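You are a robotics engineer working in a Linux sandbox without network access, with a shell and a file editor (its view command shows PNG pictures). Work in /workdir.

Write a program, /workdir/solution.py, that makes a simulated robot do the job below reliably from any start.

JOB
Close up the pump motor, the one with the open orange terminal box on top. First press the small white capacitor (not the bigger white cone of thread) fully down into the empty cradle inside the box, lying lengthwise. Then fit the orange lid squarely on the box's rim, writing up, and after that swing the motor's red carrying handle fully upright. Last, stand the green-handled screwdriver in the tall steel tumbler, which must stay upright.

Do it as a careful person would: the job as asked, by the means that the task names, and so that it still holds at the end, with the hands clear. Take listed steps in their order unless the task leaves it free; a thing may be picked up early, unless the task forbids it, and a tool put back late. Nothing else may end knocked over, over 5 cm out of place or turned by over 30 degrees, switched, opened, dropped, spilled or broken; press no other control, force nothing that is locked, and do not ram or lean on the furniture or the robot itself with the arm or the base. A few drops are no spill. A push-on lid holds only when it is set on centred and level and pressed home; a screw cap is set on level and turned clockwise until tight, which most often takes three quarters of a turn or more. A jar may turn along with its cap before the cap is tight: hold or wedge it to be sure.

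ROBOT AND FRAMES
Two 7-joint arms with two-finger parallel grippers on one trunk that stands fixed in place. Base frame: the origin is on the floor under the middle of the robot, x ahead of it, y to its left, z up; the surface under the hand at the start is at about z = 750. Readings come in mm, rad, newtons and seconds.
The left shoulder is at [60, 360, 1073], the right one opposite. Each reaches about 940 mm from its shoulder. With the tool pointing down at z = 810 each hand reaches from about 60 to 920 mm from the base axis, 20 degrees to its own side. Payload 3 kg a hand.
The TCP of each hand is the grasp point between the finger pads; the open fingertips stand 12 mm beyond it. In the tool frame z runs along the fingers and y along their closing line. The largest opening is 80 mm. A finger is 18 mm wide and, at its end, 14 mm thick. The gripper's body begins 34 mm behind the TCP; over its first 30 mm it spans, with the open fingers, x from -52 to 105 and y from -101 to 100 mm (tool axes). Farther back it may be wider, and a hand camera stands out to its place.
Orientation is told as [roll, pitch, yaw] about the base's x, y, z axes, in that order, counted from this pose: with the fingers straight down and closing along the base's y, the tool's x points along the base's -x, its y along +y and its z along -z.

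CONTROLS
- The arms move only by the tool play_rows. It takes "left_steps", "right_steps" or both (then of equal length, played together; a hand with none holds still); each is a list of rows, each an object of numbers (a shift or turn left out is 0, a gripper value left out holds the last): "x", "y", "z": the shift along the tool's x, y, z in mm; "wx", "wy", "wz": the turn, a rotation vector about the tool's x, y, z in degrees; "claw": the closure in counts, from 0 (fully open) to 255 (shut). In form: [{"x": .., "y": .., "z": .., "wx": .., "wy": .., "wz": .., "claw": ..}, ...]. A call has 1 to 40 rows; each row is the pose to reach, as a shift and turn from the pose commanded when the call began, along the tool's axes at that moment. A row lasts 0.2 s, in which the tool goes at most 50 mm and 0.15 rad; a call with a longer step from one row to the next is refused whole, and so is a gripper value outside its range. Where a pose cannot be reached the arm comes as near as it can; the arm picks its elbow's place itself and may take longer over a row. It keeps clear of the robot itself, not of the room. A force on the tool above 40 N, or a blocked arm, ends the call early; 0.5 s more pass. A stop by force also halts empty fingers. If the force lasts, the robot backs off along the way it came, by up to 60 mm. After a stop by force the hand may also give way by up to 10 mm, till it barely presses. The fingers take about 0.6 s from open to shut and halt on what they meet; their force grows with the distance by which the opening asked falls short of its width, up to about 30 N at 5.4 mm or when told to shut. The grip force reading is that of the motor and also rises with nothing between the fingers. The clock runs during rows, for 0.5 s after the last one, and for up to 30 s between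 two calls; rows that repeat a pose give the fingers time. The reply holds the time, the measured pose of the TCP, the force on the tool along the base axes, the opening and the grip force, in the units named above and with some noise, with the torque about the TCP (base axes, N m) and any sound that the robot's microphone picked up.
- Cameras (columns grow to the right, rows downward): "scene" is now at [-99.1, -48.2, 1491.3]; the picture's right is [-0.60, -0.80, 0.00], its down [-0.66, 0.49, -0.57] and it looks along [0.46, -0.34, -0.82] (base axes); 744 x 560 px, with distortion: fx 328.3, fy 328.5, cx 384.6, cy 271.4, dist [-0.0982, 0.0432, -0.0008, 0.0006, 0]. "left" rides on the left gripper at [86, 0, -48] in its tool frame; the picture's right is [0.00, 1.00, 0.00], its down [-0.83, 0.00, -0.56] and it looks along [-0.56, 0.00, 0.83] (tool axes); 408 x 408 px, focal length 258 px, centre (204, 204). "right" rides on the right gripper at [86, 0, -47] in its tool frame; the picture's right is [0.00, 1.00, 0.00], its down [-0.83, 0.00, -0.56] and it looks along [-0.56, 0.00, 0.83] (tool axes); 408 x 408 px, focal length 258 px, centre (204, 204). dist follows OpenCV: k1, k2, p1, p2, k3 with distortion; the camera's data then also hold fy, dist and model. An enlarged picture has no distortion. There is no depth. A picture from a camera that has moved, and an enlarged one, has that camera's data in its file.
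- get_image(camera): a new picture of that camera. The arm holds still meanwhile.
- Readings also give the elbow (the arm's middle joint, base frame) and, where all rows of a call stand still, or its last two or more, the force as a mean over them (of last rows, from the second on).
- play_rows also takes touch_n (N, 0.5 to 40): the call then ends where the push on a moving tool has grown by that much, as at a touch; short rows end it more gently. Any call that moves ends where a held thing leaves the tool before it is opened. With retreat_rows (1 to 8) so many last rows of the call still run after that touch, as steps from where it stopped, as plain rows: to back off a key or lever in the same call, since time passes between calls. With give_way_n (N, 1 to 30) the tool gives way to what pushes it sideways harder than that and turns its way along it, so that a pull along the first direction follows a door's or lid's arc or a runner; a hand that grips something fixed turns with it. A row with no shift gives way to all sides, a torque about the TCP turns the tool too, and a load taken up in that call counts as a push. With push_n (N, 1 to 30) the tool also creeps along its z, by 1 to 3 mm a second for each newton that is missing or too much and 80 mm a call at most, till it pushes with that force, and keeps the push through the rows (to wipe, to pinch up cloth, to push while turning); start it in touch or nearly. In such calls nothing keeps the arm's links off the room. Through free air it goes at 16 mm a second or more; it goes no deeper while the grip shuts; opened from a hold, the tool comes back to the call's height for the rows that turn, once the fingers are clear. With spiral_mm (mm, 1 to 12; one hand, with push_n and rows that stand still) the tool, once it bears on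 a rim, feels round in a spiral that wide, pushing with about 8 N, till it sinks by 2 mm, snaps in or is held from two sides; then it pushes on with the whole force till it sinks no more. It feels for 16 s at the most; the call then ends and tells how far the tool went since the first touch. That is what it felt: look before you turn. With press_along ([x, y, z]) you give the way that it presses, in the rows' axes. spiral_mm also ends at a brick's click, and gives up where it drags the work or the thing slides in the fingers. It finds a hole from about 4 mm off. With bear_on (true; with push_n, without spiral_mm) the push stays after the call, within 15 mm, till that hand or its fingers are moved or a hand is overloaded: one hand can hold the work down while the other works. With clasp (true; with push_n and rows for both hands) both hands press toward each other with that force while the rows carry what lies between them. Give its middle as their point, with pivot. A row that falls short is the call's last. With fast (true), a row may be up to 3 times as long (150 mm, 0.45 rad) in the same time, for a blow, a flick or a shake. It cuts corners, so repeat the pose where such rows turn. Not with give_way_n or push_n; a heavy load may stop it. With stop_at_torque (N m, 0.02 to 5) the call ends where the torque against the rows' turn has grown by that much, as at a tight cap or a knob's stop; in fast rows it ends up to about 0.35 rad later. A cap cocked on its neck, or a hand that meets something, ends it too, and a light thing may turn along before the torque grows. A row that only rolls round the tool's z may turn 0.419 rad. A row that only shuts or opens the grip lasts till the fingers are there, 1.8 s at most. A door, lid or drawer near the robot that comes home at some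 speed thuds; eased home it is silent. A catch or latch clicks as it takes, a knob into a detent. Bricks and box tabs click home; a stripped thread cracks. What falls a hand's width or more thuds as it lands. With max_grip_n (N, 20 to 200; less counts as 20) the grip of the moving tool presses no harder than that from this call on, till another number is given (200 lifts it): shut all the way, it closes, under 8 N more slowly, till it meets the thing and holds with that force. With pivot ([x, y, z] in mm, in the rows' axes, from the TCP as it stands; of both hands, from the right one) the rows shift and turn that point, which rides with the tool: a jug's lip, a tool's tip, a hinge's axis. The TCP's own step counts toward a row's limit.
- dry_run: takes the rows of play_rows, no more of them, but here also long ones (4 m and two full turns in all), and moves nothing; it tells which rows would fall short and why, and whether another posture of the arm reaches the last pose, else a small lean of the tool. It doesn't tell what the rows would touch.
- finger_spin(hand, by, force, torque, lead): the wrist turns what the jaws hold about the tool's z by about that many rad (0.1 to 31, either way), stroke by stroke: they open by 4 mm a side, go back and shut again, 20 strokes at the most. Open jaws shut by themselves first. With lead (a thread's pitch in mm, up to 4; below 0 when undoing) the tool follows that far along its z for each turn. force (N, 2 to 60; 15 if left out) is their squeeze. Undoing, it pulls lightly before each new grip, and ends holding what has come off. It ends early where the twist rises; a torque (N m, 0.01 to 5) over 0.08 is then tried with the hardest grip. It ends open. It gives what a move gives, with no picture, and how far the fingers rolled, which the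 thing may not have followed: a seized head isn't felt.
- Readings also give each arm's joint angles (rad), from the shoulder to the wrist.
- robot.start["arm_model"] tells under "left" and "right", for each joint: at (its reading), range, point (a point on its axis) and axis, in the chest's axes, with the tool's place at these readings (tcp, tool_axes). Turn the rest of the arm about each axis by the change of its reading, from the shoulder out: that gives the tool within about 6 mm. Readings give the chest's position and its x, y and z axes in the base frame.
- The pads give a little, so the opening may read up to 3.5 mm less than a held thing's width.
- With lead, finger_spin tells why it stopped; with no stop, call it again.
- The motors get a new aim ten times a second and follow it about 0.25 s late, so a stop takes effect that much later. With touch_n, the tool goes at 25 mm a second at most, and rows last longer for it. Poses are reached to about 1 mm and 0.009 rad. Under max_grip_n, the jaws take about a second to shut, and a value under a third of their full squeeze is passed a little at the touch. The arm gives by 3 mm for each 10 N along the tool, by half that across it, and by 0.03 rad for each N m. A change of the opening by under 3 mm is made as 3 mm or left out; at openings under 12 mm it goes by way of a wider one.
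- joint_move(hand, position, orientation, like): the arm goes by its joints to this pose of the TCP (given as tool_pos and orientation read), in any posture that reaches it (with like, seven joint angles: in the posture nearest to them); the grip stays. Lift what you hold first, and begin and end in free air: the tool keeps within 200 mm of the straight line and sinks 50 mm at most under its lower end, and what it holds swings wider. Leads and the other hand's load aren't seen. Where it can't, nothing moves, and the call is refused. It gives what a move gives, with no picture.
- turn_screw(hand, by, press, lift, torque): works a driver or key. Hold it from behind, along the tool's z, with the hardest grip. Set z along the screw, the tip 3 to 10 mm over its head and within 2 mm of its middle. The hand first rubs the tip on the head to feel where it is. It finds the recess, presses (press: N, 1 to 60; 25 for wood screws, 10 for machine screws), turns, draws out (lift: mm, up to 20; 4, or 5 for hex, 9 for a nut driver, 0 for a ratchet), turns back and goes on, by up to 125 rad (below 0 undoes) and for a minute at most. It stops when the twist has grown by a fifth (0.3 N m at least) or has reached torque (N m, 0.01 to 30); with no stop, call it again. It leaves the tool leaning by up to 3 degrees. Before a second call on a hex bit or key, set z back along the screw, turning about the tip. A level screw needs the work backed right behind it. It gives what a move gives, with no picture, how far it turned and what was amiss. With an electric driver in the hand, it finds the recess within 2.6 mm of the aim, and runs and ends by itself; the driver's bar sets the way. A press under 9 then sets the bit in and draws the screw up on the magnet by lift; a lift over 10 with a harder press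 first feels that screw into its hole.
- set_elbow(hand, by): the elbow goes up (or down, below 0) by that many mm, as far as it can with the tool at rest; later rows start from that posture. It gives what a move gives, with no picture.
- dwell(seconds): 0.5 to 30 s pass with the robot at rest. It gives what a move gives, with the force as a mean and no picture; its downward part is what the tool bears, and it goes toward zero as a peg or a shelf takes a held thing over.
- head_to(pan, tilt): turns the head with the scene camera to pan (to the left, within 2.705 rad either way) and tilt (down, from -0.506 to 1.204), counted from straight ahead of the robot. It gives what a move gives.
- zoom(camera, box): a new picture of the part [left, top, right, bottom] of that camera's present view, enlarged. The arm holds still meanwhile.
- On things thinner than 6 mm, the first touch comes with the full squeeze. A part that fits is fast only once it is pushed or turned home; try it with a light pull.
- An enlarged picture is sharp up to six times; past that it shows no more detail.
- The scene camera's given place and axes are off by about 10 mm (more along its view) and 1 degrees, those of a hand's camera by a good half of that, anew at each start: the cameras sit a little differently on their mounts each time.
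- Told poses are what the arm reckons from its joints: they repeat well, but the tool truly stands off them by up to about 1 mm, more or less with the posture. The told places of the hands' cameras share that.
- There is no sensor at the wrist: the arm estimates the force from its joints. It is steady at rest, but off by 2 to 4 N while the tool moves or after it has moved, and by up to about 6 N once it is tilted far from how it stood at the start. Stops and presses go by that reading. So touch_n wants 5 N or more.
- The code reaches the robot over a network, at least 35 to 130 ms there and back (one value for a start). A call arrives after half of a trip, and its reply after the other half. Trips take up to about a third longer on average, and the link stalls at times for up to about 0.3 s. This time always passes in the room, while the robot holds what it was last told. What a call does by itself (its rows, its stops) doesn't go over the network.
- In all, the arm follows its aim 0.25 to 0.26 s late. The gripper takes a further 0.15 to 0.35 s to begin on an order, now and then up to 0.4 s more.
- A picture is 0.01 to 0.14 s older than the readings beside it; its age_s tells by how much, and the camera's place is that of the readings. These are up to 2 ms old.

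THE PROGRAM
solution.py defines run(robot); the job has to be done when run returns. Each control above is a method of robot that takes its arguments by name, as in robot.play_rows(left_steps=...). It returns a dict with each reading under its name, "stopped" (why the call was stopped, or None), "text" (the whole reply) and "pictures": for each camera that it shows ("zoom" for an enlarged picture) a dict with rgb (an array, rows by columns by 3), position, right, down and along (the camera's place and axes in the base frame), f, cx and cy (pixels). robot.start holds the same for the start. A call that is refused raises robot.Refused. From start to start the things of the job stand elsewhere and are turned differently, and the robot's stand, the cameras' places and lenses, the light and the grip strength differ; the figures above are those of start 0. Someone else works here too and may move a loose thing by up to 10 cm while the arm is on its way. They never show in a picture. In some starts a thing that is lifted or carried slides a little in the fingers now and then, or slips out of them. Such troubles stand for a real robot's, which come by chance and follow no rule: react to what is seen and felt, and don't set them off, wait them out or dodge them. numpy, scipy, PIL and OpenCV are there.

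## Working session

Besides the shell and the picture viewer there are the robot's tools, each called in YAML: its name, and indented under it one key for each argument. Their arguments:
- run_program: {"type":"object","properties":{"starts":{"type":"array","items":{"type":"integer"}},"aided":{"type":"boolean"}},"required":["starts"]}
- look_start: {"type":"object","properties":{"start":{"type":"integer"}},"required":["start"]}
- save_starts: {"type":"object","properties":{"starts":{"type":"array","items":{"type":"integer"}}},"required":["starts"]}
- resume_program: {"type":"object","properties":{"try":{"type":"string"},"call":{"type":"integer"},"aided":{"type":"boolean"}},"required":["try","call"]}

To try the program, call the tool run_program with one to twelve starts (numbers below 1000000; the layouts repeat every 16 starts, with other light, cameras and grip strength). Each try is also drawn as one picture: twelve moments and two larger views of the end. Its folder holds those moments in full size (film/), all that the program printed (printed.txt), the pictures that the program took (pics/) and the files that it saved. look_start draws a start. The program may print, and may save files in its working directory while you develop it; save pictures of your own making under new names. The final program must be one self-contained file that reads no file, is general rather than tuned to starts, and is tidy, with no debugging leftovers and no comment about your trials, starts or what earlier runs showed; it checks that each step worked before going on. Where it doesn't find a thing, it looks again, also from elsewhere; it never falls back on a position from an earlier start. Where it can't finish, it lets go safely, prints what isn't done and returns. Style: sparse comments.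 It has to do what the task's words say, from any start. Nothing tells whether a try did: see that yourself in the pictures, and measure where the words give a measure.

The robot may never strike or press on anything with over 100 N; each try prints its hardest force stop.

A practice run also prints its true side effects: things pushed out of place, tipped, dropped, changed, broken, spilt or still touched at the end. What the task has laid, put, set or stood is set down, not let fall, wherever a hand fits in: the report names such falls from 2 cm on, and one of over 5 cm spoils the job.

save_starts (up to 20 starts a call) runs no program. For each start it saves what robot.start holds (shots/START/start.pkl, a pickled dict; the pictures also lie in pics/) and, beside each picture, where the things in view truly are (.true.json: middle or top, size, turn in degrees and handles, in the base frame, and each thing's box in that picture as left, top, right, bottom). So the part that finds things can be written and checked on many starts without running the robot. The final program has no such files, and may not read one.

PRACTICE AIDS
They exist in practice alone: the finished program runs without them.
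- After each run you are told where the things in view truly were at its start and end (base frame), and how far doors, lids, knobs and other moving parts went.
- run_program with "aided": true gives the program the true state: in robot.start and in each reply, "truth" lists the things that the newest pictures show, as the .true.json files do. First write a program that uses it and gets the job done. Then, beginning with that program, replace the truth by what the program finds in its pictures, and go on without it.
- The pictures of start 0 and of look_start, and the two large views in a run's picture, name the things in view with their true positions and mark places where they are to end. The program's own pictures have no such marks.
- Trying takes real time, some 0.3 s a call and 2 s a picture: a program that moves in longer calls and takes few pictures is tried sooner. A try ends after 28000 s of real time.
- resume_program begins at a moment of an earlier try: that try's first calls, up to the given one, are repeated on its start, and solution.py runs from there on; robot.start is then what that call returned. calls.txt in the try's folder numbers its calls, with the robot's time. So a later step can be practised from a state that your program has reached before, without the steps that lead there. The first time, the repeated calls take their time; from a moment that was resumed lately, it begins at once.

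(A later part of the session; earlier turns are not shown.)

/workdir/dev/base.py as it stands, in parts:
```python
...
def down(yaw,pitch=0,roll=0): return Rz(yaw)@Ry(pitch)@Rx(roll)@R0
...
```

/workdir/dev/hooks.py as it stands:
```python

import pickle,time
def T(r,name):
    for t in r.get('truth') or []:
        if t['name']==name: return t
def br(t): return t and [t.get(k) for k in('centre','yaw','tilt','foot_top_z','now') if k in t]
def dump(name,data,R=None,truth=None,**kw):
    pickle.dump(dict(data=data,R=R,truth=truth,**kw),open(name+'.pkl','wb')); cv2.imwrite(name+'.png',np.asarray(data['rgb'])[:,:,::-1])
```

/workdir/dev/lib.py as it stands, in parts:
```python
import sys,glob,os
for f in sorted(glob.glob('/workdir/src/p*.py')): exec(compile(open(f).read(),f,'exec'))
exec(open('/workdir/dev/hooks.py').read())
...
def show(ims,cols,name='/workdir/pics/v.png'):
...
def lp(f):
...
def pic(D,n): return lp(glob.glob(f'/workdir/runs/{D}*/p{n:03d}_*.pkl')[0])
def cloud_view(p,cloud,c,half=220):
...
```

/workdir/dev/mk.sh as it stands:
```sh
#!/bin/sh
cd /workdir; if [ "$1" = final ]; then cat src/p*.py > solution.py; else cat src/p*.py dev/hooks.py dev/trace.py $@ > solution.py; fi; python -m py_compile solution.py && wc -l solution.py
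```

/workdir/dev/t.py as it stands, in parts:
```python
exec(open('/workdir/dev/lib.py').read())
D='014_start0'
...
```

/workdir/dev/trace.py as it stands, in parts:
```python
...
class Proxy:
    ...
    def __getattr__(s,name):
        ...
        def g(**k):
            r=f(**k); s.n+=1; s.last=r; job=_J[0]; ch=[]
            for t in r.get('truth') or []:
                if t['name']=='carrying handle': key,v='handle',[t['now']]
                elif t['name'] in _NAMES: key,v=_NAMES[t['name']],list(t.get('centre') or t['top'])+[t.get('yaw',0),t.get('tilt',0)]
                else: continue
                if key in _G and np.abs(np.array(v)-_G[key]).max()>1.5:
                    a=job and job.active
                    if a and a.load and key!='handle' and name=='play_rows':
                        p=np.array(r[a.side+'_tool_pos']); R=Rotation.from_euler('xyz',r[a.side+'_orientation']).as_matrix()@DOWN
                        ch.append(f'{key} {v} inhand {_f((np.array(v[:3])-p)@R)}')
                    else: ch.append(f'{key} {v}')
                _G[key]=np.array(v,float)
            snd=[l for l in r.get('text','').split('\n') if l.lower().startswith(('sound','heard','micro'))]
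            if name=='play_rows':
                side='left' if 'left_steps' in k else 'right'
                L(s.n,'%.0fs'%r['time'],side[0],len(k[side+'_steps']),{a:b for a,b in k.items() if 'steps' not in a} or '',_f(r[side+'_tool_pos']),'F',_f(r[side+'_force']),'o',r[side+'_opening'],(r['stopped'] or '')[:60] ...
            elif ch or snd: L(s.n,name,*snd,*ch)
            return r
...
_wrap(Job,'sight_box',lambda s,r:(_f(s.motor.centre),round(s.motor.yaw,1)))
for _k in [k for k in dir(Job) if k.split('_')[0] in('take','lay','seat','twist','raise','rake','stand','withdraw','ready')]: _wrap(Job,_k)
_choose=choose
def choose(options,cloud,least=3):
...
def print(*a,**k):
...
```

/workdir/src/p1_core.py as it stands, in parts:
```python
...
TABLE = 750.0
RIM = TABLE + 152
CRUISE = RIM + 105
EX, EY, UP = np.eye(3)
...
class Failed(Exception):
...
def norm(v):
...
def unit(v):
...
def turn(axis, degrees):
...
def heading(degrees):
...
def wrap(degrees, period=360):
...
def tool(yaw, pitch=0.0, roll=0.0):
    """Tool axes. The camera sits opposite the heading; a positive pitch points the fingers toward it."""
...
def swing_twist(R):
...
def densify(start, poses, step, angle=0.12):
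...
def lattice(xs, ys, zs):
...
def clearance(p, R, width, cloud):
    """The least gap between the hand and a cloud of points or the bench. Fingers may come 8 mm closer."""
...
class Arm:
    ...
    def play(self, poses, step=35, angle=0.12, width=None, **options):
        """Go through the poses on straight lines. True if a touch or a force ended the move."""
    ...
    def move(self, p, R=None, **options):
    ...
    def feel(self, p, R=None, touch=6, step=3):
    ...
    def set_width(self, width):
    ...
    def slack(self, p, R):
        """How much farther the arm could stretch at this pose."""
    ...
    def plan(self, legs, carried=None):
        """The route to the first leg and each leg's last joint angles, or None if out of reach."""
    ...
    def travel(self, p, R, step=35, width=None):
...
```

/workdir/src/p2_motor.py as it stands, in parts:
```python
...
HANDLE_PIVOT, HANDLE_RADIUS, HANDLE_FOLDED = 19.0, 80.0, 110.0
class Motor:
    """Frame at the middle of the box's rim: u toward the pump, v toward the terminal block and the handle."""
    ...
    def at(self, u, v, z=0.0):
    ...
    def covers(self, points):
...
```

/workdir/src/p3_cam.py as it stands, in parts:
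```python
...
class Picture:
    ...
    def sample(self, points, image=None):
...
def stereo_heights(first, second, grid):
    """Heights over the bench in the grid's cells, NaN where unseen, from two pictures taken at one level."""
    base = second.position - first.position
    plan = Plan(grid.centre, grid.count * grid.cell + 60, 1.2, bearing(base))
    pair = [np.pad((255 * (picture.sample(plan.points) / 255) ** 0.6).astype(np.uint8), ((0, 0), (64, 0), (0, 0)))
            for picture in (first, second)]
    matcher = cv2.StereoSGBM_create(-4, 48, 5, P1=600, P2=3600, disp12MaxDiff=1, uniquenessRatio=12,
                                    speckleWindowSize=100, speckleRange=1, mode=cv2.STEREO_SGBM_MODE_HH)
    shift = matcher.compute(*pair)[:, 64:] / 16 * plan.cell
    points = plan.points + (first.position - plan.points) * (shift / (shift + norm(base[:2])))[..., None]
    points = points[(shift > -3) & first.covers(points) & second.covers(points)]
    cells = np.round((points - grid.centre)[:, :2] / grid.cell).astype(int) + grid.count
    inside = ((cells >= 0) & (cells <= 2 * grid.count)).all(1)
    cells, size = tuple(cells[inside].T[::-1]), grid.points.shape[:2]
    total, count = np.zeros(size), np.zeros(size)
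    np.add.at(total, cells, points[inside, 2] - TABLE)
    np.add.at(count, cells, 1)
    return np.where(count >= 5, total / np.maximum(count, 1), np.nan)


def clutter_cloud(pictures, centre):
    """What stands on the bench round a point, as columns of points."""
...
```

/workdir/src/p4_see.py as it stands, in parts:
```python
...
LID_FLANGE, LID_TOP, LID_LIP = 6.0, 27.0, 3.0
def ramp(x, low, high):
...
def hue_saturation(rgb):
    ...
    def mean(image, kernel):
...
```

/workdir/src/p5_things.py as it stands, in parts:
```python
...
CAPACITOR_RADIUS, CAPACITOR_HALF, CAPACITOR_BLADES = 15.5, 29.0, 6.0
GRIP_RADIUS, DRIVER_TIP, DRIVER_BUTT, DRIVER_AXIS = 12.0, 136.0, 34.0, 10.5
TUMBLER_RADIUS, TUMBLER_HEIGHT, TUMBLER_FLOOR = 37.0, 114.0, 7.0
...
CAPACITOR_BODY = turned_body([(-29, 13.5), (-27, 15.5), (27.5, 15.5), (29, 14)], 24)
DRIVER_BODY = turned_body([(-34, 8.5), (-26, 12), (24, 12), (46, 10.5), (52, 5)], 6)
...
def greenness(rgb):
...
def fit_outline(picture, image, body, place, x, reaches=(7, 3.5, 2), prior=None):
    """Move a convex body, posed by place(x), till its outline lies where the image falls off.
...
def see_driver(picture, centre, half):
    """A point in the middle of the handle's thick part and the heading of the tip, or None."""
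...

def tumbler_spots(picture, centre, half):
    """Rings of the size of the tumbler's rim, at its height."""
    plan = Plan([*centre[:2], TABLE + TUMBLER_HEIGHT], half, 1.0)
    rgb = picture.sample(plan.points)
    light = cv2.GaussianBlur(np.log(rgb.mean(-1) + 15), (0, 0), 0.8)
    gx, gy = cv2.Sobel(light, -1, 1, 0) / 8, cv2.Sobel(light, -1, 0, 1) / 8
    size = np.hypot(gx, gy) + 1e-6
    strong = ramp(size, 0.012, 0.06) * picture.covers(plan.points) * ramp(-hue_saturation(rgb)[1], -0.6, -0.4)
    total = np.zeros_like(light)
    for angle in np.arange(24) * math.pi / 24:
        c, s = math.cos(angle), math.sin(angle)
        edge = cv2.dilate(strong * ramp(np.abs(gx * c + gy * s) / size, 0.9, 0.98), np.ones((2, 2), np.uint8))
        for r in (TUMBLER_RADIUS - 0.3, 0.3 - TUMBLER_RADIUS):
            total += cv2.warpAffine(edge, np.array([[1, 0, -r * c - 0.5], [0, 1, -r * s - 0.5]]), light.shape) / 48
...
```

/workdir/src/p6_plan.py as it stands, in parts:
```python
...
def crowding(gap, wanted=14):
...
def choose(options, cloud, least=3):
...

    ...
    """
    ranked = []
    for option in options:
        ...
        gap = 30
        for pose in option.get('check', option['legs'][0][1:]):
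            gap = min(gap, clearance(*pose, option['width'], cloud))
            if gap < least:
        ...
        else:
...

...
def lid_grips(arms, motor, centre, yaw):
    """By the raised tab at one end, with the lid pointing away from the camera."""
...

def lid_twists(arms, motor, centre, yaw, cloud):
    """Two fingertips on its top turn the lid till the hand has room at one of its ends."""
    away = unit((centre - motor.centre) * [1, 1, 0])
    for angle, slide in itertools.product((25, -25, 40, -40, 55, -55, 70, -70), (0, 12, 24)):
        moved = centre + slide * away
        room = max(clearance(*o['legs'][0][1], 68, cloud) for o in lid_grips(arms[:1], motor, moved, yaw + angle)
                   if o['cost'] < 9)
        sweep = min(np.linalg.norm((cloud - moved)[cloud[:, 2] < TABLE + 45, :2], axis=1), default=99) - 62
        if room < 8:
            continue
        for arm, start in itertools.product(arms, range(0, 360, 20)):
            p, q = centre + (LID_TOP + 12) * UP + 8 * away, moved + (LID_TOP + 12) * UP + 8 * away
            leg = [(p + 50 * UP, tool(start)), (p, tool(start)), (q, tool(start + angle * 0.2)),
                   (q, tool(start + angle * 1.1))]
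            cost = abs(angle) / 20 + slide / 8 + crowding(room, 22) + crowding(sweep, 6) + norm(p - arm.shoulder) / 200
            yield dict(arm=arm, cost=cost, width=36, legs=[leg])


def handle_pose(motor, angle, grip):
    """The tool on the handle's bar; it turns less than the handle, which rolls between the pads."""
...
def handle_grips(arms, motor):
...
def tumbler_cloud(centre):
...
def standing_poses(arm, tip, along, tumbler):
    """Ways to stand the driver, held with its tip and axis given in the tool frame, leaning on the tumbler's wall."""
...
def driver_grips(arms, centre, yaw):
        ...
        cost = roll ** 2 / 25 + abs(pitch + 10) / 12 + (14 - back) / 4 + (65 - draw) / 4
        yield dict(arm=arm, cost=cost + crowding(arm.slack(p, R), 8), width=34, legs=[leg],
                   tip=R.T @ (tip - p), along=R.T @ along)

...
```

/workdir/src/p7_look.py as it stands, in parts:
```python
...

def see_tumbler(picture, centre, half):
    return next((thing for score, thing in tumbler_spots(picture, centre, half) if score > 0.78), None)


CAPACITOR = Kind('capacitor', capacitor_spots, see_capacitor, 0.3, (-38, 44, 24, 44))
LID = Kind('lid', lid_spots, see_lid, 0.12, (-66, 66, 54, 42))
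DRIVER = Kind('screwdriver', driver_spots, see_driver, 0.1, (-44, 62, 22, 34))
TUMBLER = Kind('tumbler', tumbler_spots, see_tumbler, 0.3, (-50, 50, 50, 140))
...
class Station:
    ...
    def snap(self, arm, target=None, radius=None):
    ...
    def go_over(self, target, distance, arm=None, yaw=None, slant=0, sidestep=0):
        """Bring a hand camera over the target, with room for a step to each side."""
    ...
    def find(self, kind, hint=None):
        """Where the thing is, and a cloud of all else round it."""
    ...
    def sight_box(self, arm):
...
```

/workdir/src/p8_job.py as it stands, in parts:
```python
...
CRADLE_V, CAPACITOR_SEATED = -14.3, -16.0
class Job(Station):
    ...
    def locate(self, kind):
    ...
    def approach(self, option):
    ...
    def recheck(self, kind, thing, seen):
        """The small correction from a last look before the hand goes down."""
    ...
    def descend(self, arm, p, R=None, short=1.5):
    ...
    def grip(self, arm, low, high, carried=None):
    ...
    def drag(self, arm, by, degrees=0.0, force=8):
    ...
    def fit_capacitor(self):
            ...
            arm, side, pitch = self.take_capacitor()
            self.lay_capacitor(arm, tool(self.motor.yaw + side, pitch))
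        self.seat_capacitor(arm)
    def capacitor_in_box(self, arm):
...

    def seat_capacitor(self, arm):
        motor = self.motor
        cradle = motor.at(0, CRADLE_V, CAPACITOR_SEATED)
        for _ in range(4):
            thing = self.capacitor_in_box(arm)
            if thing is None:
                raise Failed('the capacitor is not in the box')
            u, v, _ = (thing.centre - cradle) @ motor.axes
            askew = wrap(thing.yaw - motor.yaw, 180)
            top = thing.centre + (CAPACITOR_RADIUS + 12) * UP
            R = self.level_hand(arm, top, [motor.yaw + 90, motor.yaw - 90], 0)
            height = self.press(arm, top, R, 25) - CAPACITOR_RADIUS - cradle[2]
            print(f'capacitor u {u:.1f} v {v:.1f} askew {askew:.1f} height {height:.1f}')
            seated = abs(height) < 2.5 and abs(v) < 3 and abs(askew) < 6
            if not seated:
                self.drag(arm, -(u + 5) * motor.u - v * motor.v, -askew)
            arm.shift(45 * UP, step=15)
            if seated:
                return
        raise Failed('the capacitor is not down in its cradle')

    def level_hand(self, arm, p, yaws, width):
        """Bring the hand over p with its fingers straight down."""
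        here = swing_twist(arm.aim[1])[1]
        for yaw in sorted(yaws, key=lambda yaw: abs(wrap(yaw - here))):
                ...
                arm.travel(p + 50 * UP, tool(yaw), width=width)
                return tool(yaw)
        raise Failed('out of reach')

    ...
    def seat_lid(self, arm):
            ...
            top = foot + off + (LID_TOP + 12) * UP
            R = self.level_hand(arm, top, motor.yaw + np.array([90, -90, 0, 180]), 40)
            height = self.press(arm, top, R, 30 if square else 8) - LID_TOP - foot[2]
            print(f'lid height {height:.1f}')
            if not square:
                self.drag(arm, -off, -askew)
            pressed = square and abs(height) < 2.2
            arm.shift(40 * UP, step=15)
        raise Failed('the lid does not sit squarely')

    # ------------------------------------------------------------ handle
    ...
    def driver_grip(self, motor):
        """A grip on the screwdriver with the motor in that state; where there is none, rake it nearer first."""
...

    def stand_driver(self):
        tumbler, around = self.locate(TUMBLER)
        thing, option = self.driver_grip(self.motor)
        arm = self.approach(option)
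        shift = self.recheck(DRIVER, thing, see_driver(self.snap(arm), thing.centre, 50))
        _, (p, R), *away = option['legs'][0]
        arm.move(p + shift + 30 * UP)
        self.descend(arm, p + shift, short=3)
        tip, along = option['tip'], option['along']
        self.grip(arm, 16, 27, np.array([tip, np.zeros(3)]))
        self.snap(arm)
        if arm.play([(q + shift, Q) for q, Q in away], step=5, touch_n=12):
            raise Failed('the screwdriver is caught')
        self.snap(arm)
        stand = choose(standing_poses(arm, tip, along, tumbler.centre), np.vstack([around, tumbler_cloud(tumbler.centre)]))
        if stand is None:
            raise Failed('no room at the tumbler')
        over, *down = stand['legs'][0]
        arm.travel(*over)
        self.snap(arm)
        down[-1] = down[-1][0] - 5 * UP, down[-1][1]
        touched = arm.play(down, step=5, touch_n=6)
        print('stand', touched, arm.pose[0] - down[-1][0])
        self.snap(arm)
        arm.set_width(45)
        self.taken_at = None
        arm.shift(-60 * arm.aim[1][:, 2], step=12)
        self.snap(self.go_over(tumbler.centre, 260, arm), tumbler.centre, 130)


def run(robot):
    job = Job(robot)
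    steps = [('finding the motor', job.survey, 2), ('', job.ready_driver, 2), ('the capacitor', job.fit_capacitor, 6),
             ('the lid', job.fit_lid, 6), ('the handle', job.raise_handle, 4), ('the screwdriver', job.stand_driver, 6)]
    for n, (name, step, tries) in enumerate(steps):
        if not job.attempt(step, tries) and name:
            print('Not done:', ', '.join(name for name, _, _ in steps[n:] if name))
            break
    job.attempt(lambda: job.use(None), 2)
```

View /workdir/pics/v.png

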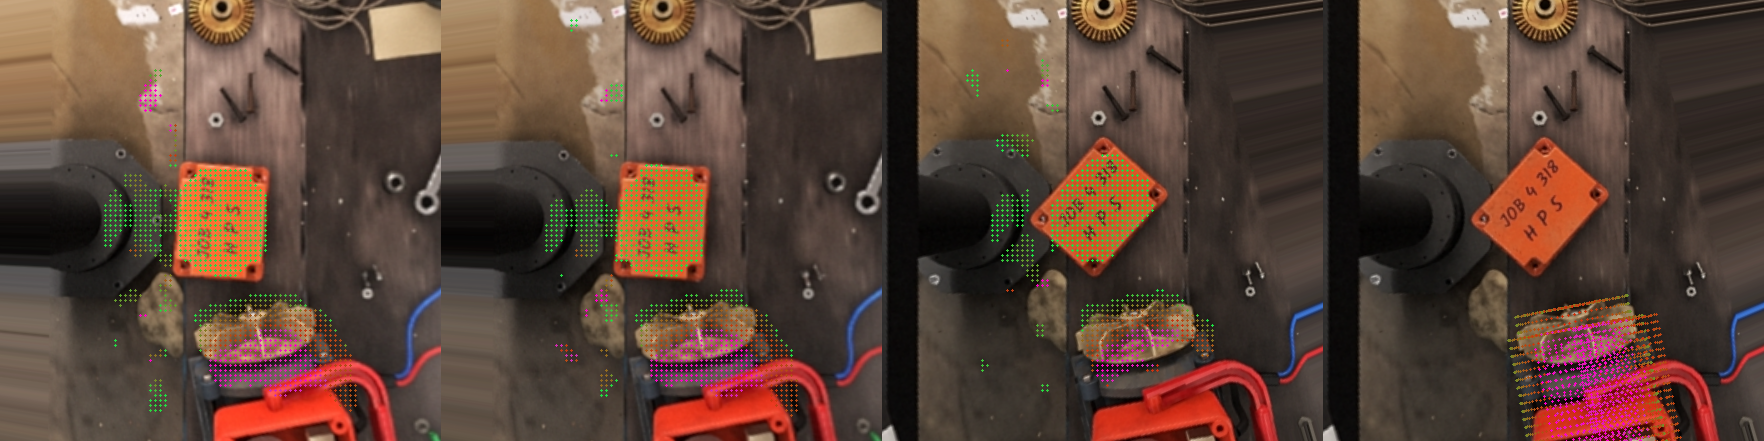

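```bash
cd /workdir; cat > dev/tr.sh <<'E'
#!/bin/sh
# tr.sh run from to
awk -v a="$2" -v b="${3:-zzzz}" 'index($0,a){f=1} f&&index($0,b){exit} f' /workdir/runs/$1*/trace.txt | grep -v -E "^[0-9]+ [0-9]+s [lr] [0-9]+  .* o [0-9.]+ $" | sed -E 's/stopped in row ([0-9]+) \((left|right) hand\): (the force on the tool cha[a-z]* ?)?/STOP\1 /; s/\.0([],])/\1/g; s/, /,/g' | cut -c1-190
E
chmod +x dev/tr.sh; dev/tr.sh 014 "> survey" "> take_lid"
```

```text
> survey
< survey ([429.5,-179.1,901.9],np.float64(-79.1),[[0.2,-2.1,0.6,-0.2,0.1,0.2],[8.1,0.7,-9.8,-0,0.2,0.2]]) cpu 1.7
> ready_driver
> find screwdriver
< find ([750.5,-186.8,760.5],270.2,4197) cpu 2.8
choose right cost 0.7 gap 17 slack 61 yaw -90 [ 0.   -0.31 -0.95] [750.5,-172.8,765.2] cpu 0.3
> take_capacitor
> find capacitor
< find ([587.2,-51.8,765.5],255,496) cpu 2.2
choose right cost 3.4 gap 30 slack 187 yaw -15 [ 0.  0. -1.] [586.4,-54.7,770.5] cpu 0.0
49 87s r 8 {'touch_n': 6} [586.8,-55,770.6] F [-0.5,0.1,1] o 79.9 
51 91s r 5  [587,-54,810.3] F [-0.2,1.1,-0.1] o 63.7  cap [585,-54,806,-105,0] inhand [1.9,-0.5,4.3]
> lay_capacitor
52 94s r 14  [429.3,-179.2,1046.8] F [-0.7,0.9,0.6] o 63.7  cap [428,-179,1042,-79,0] inhand [1.2,0.4,4.8]
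> sight_box
53 96s r 6  [493.5,-166.4,1028.7] F [0.1,-0.8,0.3] o 63.5  cap [490,-167,1024,-80,19] inhand [1.8,0.1,5.6]
< sight_box ([429.7,-179.4,901.9],-79.1) cpu 0.2
55 98s r 8  [415.6,-182,941.7] F [-0.8,0.8,0.7] o 63.5  cap [414,-182,936,-79,1] inhand [1.5,0.3,5.7]
57 100s r 8 {'touch_n': 6} [415.6,-181.6,902.3] F [-0.1,0.3,0.2] o 63.5  cap [414,-182,897,-79,1] inhand [1.6,-0.1,5.3]
58 102s r 1  [415.6,-181.6,902.4] F [-0.1,0.3,0.5] o 67.5  cap [414,-182,889,-80,6]
59 104s r 6 {'touch_n': 12} [415.6,-181.8,932.1] F [-0.4,1.6,0.4] o 67.5 
> seat_capacitor
64 112s r 9 {'touch_n': 6} [414.6,-178.4,918.1] F [-0.4,1.9,3] o 0.0 STOP9 
65 114s r 7 {'push_n': 25} [415,-178.1,917.9] F [-4.8,-1.8,25.2] o 0.0 
# capacitor u -3.3 v -0.6 askew -0.4 height 4.5
66 115s r 2 {'push_n': 8} [414.8,-177.7,914.5] F [-1.5,1.4,0.6] o 0.0  cap [415,-182,886,-79,0]
72 124s r 9 {'touch_n': 6} [415.5,-179.8,914] F [0.4,0.6,1.5] o 0.0 STOP9 
73 126s r 7 {'push_n': 25} [415.8,-179.5,913.8] F [-3.9,-3.2,25.4] o 0.0 
# capacitor u -2.5 v 0.1 askew -0.3 height 0.4
```

```bash
cd /workdir; ls runs/014_start0/p*_{lay,raise,stand,take_lid,lid_again,capacitor_in}*.pkl | xargs -n1 basename | tr '\n' ' '; cat > dev/v.py <<'E'
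exec(open('/workdir/dev/lib.py').read())
ims=[]
for a in sys.argv[3:]:
    D,ns=a.split(':')
    for n in ns.split(','):
        p=pic(D,int(n)); s=int(sys.argv[2]); im=cv2.resize(p.rgb,(s,s*p.rgb.shape[0]//p.rgb.shape[1]),interpolation=cv2.INTER_AREA); cv2.putText(im,n,(3,14),0,0.5,(255,255,0)); ims.append(im)
show(ims,int(sys.argv[1]))
E
python dev/v.py 5 340 014:56,61,152,158,189,210,213,216,218,220
```

```text
p056_lay_capacitor.pkl p061_capacitor_in_box.pkl p069_capacitor_in_box.pkl p104_lid_again.pkl p117_lid_again.pkl p130_lid_again.pkl p135_take_lid.pkl p147_lid_again.pkl p152_take_lid.pkl p158_lay_lid.pkl p189_raise_handle.pkl p209_stand_driver.pkl p213_stand_driver.pkl p216_stand_driver.pkl p218_stand_driver.pkl p220_stand_driver.pkl p224_stand_driver.pkl Traceback (most recent call last):
  File "/workdir/dev/v.py", line 6, in <module>
    p=pic(D,int(n)); s=int(sys.argv[2]); im=cv2.resize(p.rgb,(s,s*p.rgb.shape[0]//p.rgb.shape[1]),interpolation=cv2.INTER_AREA); cv2.putText(im,n,(3,14),0,0.5,(255,255,0)); ims.append(im)
  File "<string>", line 18, in pic
IndexError: list index out of range
```

View /workdir/pics/v.png

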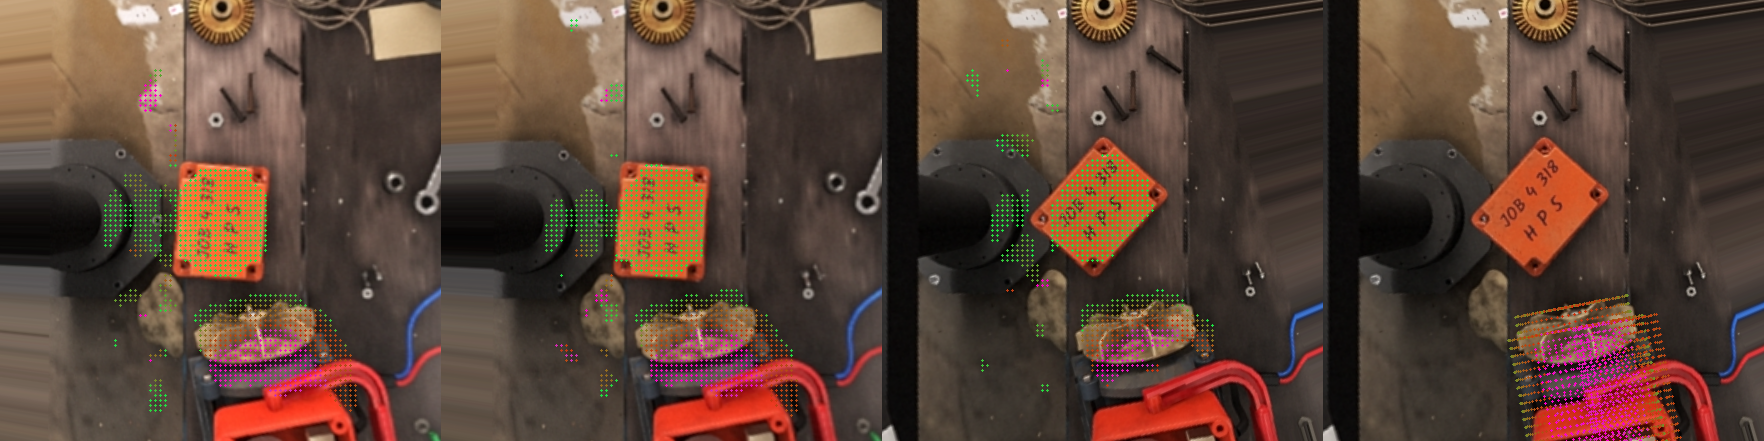

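```bash
cd /workdir; python dev/v.py 5 320 014:56,61,135,152,158,189,213,218,220,224
```

```text
(no output)
```

View /workdir/pics/v.png

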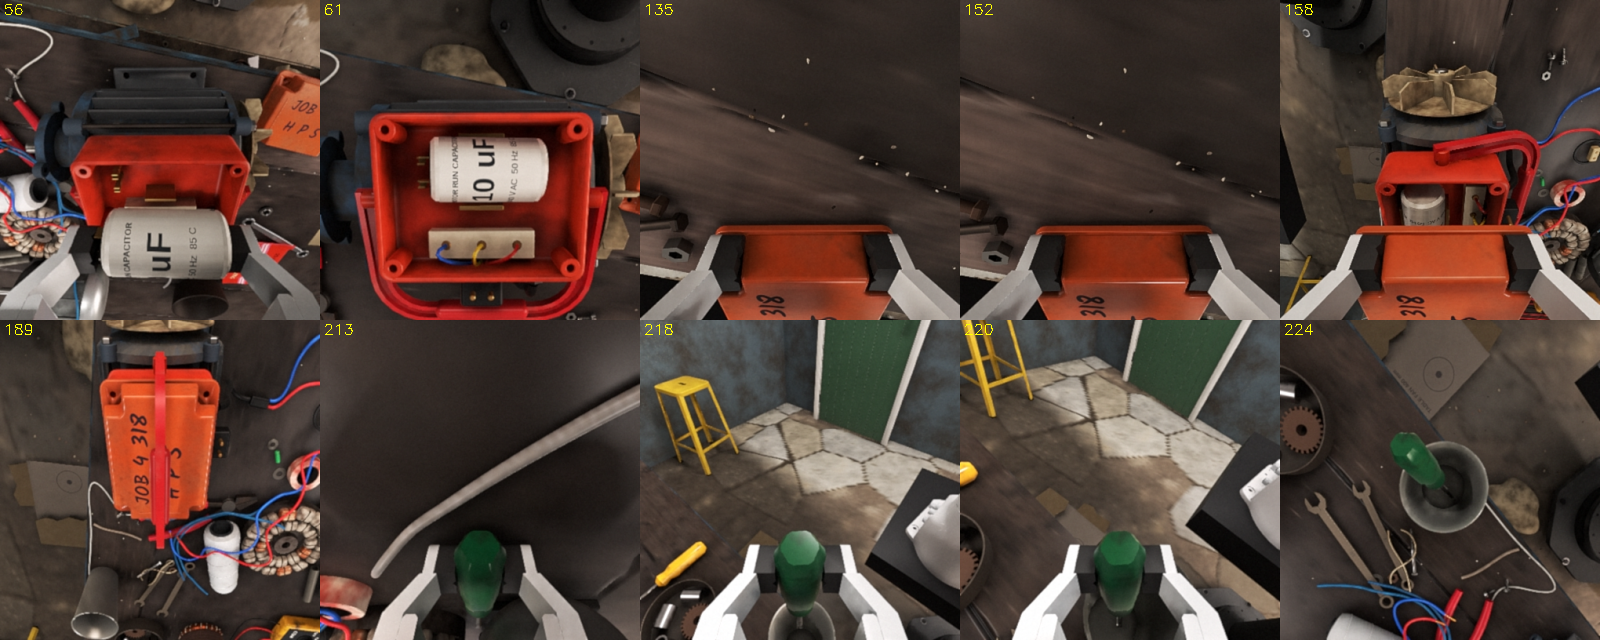

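```bash
cd /workdir; cat > dev/ed.py <<'E'
import glob
def rep(a,b,n=1):
    hits=[f for f in sorted(glob.glob('/workdir/src/p*.py')) if a in open(f).read()]
    assert len(hits)==1 and (n==0 or open(hits[0]).read().count(a)==n),(hits,a[:70])
    s=open(hits[0]).read(); open(hits[0],'w').write(s.replace(a,b))
def func(name,new):
    """replace a def (top level or method) by name"""
    import re
    hits=[]
    for f in sorted(glob.glob('/workdir/src/p*.py')):
        s=open(f).read()
        for m in re.finditer(r'^( *)def '+name+r'\(',s,re.M):
            if len(m.group(1))<=4: hits.append((f,s,m))
    assert len(hits)==1,(name,len(hits))
    f,s,m=hits[0]; ind=len(m.group(1)); lines=s[m.start():].split('\n'); k=1
    while k<len(lines) and (not lines[k].strip() or len(lines[k])-len(lines[k].lstrip())>ind): k+=1
    while not lines[k-1].strip(): k-=1
    open(f,'w').write(s[:m.start()]+'\n'.join(([new.strip('\n')] if new else [])+lines[k+(0 if new else 1):]))
E
cat > dev/e.py <<'E'
from ed import *
rep('''((0, 0), (64, 0), (0, 0)))''','''((0, 0), (64, 32), (0, 0)))''')
rep('cv2.StereoSGBM_create(-4, 48,','cv2.StereoSGBM_create(-32, 80,')
rep('matcher.compute(*pair)[:, 64:]','matcher.compute(*pair)[:, 64:-32]')
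rep('''points = plan.points + (first.position - plan.points) * (shift / (shift + norm(base[:2])))[..., None]
    points = points[(shift > -3) & first.covers(points) & second.covers(points)]''','''matched, shift = shift > -38, np.maximum(shift, 0)
    points = plan.points + (first.position - plan.points) * (shift / (shift + norm(base[:2])))[..., None]
    points = points[matched & first.covers(points) & second.covers(points)]''')
rep('''        for pose in option.get('check', option['legs'][0][1:]):
''','''        _, first, *rest = option['legs'][0]
        for pose in [first] + densify(first, rest, 35, 0.2):
''')
func('lid_twists','''
def lid_twists(arms, motor, centre, yaw, cloud):
    """Two fingertips on its top turn the lid till the hand has room at one of its ends."""
    away = unit(unit((centre - motor.centre) * [1, 1, 0]) + 0.4 * EX)
    for angle, slide in itertools.product((25, -25, 40, -40, 55, -55, 70, -70), (0, 12, 24)):
        moved = centre + slide * away
        room = max(clearance(*o['legs'][0][1], 68, cloud) for o in lid_grips(arms[:1], motor, moved, yaw + angle)
                   if o['cost'] < 9)
        sweep = min(np.linalg.norm((cloud - moved)[cloud[:, 2] < TABLE + 45, :2], axis=1), default=99) - 62
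        if room < 8:
            continue
        for arm, start in itertools.product(arms, range(0, 360, 15)):
            p, q = centre + (LID_TOP + 12) * UP + 8 * away, moved + (LID_TOP + 12) * UP + 8 * away
            leg = [(p + 50 * UP, tool(start)), (p, tool(start)), (q, tool(start + angle * 0.2)),
                   (q, tool(start + angle * 1.1))]
            cost = abs(angle) / 20 + slide / 8 + crowding(room, 22) + crowding(sweep, 6) + norm(p - arm.shoulder) / 200
            yield dict(arm=arm, cost=cost, width=36, legs=[leg])
''')
rep('''def tumbler_spots(''','''def handle_angle(picture, motor):
    """Where the crimson handle stands on its arc, or None."""
    hue, saturation, _ = hue_saturation(picture.rgb)
    blue = (picture.rgb[..., 2] + 4) / (picture.rgb[..., 1] + 4)
    crimson = ramp(blue, 0.75, 1.0) * ramp(saturation, 0.35, 0.55) * ramp(-np.abs(hue), -30, -20)
    bar = lattice(np.arange(-40, 41, 4), np.arange(-8, 8.1), [HANDLE_RADIUS])
    legs = lattice([-62, 62], np.arange(-8, 8.1), np.arange(40, 65, 4))
    own = np.vstack([bar, legs])
    weight = 1 - (own[:, 1] / 6.5) ** 2
    angles = np.arange(-10, HANDLE_FOLDED + 6)
    scores = [picture.sample(motor.centre + (own @ turn(EX, a) - HANDLE_PIVOT * UP) @ motor.axes.T, crimson) @ weight
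              for a in angles]
    return float(angles[np.argmax(scores)]) if max(scores) > 0.3 * weight.sum() else None


def stands_in(pictures, tumbler):
    """Whether all pictures show the green handle at one place over the tumbler's rim."""
    foot = np.array([*tumbler.centre[:2], TABLE + TUMBLER_FLOOR])
    greens = [greenness(picture.rgb) for picture in pictures]
    for way, lean, off in itertools.product(range(0, 360, 15), (10, 15, 20, 25), (0, 12, 22)):
        axis = turn(heading(way + 90), lean) @ UP
        points = foot - off * heading(way) + np.arange(128, 165, 4)[:, None] * axis
        if min(picture.sample(points, green).mean() for picture, green in zip(pictures, greens)) > 0.6:
            return True
    return False


def tumbler_spots(''')
func('press','''
    def touch(self, arm, p):
        """Set the fingertips lightly on a top that they should meet with the TCP at p; gives how much higher it is."""
        arm.move(p + 24 * UP, step=15)
        if not arm.feel(p - 5 * UP):
            raise Failed('the fingers met nothing')
        self.press(arm, 8, 3)
        return arm.pose[0][2] - p[2]

    def press(self, arm, force, rows=7):
        arm.play([arm.aim] * rows, push_n=force)

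    def in_hand(self, arm, paint, body, origin, axes):
        """Origin and axes, in the tool frame, of a held thing that may have slid and turned between the pads."""
        picture, (p, R) = self.snap(arm), arm.pose

        def held(x):
            return turn(EY, x[2]) @ origin + [x[0], 0, x[1]], turn(EY, x[2]) @ axes

        def place(x):
            return p + R @ held(x)[0], R @ held(x)[1]

        x, share = fit_outline(picture, paint(picture.rgb), body, place, np.zeros(3), (12, 7, 3.5, 2), [0.1, 0.1, 0.1])
        print(f'in hand {x.round(1)} share {share:.2f}')
        return held(x if share > 0.3 else np.zeros(3))
''')
func('lay_capacitor','''
    def lay_capacitor(self, arm, side, pitch):
        motor = self.motor
        arm.travel(motor.at(0, 0, CRUISE - RIM + 40), tool(motor.yaw + side, pitch))
        self.sight_box(arm)
        R, p = tool(motor.yaw + side, pitch), motor.at(-0.5, CRADLE_V, 0.5)
        arm.travel(p + 40 * UP, R)
        body = R.T @ (-5 * UP - CAPACITOR_BLADES / 2 * motor.u)
        slid = R @ (self.in_hand(arm, paleness, CAPACITOR_BODY, body, R.T @ motor.axes)[0] - body)
        p = p - np.clip(slid @ motor.v, -8, 2.5) * motor.v
        arm.move(p + 22 * UP)
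        self.descend(arm, p, short=3)
        arm.set_width(arm.opening + 4)
        self.taken_at = None
        arm.feel(p + 30 * UP, touch=12, step=5)
''')
rep('self.lay_capacitor(arm, tool(self.motor.yaw + side, pitch))','self.lay_capacitor(arm, side, pitch)')
func('seat_capacitor','''
    def seat_capacitor(self, arm):
        motor = self.motor
        cradle, pressed = motor.at(0, CRADLE_V, CAPACITOR_SEATED), False
        for _ in range(5):
            thing = self.capacitor_in_box(arm)
            if thing is None:
                raise Failed('the capacitor is not in the box')
            u, v, _ = (thing.centre - cradle) @ motor.axes
            askew = wrap(thing.yaw - motor.yaw, 180)
            print(f'capacitor u {u:.1f} v {v:.1f} askew {askew:.1f}')
            if pressed and abs(v) < 3 and abs(askew) < 6:
                return
            top = thing.centre + (CAPACITOR_RADIUS + 12) * UP
            self.level_hand(arm, top, [motor.yaw + 90, motor.yaw - 90], 0)
            if self.touch(arm, top) > 1.8 or abs(v) > 3 or abs(askew) > 6:
                # Blades that lie on the contacts come free when it is eased away from them.
                self.drag(arm, -max(u + 5, 2) * motor.u - v * motor.v, -askew)
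            self.press(arm, 28)
            print(f'height {arm.pose[0][2] - top[2]:.1f}')
            pressed = arm.pose[0][2] - top[2] < 1.8
            arm.shift(45 * UP, step=15)
        raise Failed('the capacitor is not down in its cradle')
''')
rep("                return tool(yaw)\n","                return\n")
rep('''            R = self.level_hand(arm, top, motor.yaw + np.array([90, -90, 0, 180]), 40)
            height = self.press(arm, top, R, 30 if square else 8) - LID_TOP - foot[2]
            print(f'lid height {height:.1f}')
            if not square:
                self.drag(arm, -off, -askew)
            pressed = square and abs(height) < 2.2
''','''            self.level_hand(arm, top, motor.yaw + np.array([90, -90, 0, 180]), 40)
            self.touch(arm, top)
            if square:
                self.press(arm, 24)
            else:
                self.drag(arm, -off, -askew)
            print(f'lid height {arm.pose[0][2] - top[2]:.1f}')
            pressed = square and arm.pose[0][2] - top[2] < 1.5
''')
func('raise_handle','''
    def sight_handle(self):
        motor = self.motor
        for distance, slant in ((270, 12), (300, 30)):
            along_bar = motor.yaw + (0 if abs(wrap(swing_twist(self.active.aim[1])[1] - motor.yaw)) < 90 else 180)
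            arm = self.go_over(motor.at(0, 20), distance, self.active, along_bar, slant)
            angle = handle_angle(self.snap(arm, motor.at(0, 25), 120), motor)
            print('handle angle', angle)
            if angle is not None:
                motor.handle = min(max(angle, 0), HANDLE_FOLDED) if angle < HANDLE_FOLDED - 8 else HANDLE_FOLDED
                return
        raise Failed('the handle is not to be seen')

    def raise_handle(self):
        for _ in range(3):
            self.sight_handle()
            if self.motor.handle < 3.5:
                return
            self.swing_handle()
        raise Failed('the handle does not stay upright')

    def swing_handle(self):
        motor = self.motor
        option = choose(handle_grips(self.arms, motor), motor.cloud(False), 8)
        if option is None:
            raise Failed('no room to grip the handle')
        arm = self.approach(dict(option, width=30))
        p, R = handle_pose(motor, motor.handle, option)
        arm.move(p - 22 * R[:, 2])
        self.descend(arm, p, short=4)
        self.grip(arm, 9, 24)
        if not arm.play([handle_pose(motor, a, option) for a in np.arange(motor.handle, 7, -4)], step=6, touch_n=18):
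            arm.play([handle_pose(motor, a, option) for a in np.arange(min(motor.handle, 7), -4, -1)], touch_n=9)
        arm.set_width(30)
        motor.handle = 0
        arm.shift(-50 * arm.aim[1][:, 2], step=12)
''')
func('stand_driver','''
    def stand_driver(self):
        if self.driver_stands():
            return
        tumbler, around = self.locate(TUMBLER)
        arm, origin, axes = self.take_driver()
        self.lower_driver(arm, origin, axes, tumbler, around)
        if not self.driver_stands():
            raise Failed('the screwdriver is not standing in the tumbler')

    def driver_stands(self):
        if TUMBLER not in self.last_seen:
            return False
        centre = self.last_seen[TUMBLER]
        pictures = [self.snap(self.go_over(centre, 280, self.active, slant=slant), centre, 130) for slant in (0, 22)]
        tumbler = see_tumbler(pictures[0], centre, 120, 0.65)
        return tumbler is not None and stands_in(pictures, tumbler)

    def take_driver(self):
        thing, option = self.driver_grip(self.motor)
        arm = self.approach(option)
        shift = self.recheck(DRIVER, thing, see_driver(self.snap(arm), thing.centre, 50))
        _, (p, R), *away = option['legs'][0]
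        arm.move(p + shift + 30 * UP)
        self.descend(arm, p + shift, short=3)
        origin, axes = R.T @ (thing.centre + shift - arm.aim[0]) * [1, 0, 1], R.T @ turn(UP, thing.yaw)
        self.grip(arm, 16, 27, np.array([origin + DRIVER_TIP * axes[:, 0]]))
        if arm.play([(q + shift, Q) for q, Q in away], step=5, touch_n=12):
            raise Failed('the screwdriver is caught')
        return arm, origin, axes

    def lower_driver(self, arm, origin, axes, tumbler, around):
        cloud = np.vstack([around, tumbler_cloud(tumbler.centre)])
        for _ in range(4):
            tip, along = origin + DRIVER_TIP * axes[:, 0], axes[:, 0]
            stand = choose(standing_poses(arm, tip, along, tumbler.centre), cloud)
            if stand is None:
                raise Failed('no room at the tumbler')
            (p, R), *down = stand['legs'][0]
            arm.travel(p - 110 * unit(R[:, 2] * [1, 1, 0]), R)
            seen = see_tumbler(self.snap(arm, tumbler.centre, 75), tumbler.centre, 60, 0.6)
            print('tumbler', seen and seen.centre - tumbler.centre)
            self.recheck(TUMBLER, tumbler, seen)
            arm.move(p)
            origin, axes = self.in_hand(arm, greenness, DRIVER_BODY, origin, axes)
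            arm.carried = np.array([origin + DRIVER_TIP * axes[:, 0]])
            if norm(arm.carried[0] - tip) < 12:
                break
        else:
            raise Failed('the screwdriver keeps sliding in the fingers')
        floor, R = down.pop()
        touched = arm.play(down + [(floor - 12 * UP, R)], step=5, touch_n=6)
        print('stand', touched, arm.pose[0] - floor)
        if not touched or norm(arm.pose[0] - floor) > 16:
            arm.play(down[::-1][1:] + [(p, down[0][1])] if touched and arm.pose[0][2] < down[0][0][2] else [(p, arm.aim[1])], step=10)
            raise Failed("the tip did not meet the tumbler's floor")
        arm.set_width(45)
        self.taken_at = None
        arm.shift(-60 * arm.aim[1][:, 2], step=12)
''')
rep('''def see_tumbler(picture, centre, half):
    return next((thing for score, thing in tumbler_spots(picture, centre, half) if score > 0.78), None)


''','')
open('/workdir/src/p5_things.py','a').write('''

def see_tumbler(picture, centre, half, least=0.78):
    return next((thing for score, thing in tumbler_spots(picture, centre, half) if score > least), None)
''')
rep('''        yield dict(arm=arm, cost=cost + crowding(arm.slack(p, R), 8), width=34, legs=[leg],
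                   tip=R.T @ (tip - p), along=R.T @ along)''','''        yield dict(arm=arm, cost=cost + crowding(arm.slack(p, R), 8), width=34, legs=[leg])''')
E
cd dev; python e.py; cd ..; sed -i "s/'withdraw','ready')/'withdraw','ready','swing','lower')/; s/if t\['name'\]=='carrying handle': key,v='handle',\[t\['now'\]\]/if t['name'] in('carrying handle','motor fan'): key,v=t['name'].split()[1],[t['now']]/; s/key!='handle' and/len(v)>1 and/" dev/trace.py
sed -i "s/snd=\[l for l in.*/snd=[w for w in ('click','thud','crack','clatter','snap') if w in r.get('text','').lower()]/" dev/trace.py; dev/mk.sh
cat > dev/t.py <<'E'
exec(open('/workdir/dev/lib.py').read())
p=pic('014',189); mo=Motor(*p.meta['motor']); print(handle_angle(p,mo))
for n in (178,171,163): print(handle_angle(pic('014',n),mo))
p=pic('014',224); t=see_tumbler(p,np.array([384,-506,864.]),120,0.5); print(t,tumbler_spots(p,t.centre,60)[0][0],stands_in([p],t))
fs=sorted(glob.glob(f'runs/014_start0/p[0-9]*find.pkl')); ims=[]
for k in (0,8,16,20,32):
    ps=[lp(f) for f in fs[k+1:k+4]]; c={0:[750,-187,750],32:[384,-506,750]}.get(k,[385,-5,750.]); cl=clutter_cloud(ps,c); ims.append(cloud_view(ps[0],cl,c,200))
show(ims,5)
E
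python dev/t.py
```

```text
1606 solution.py
1.0
105.0
105.0
105.0
Thing(centre=array([ 383.04, -506.23,  864.  ]), yaw=0.0) 0.8939629197120667 True
```

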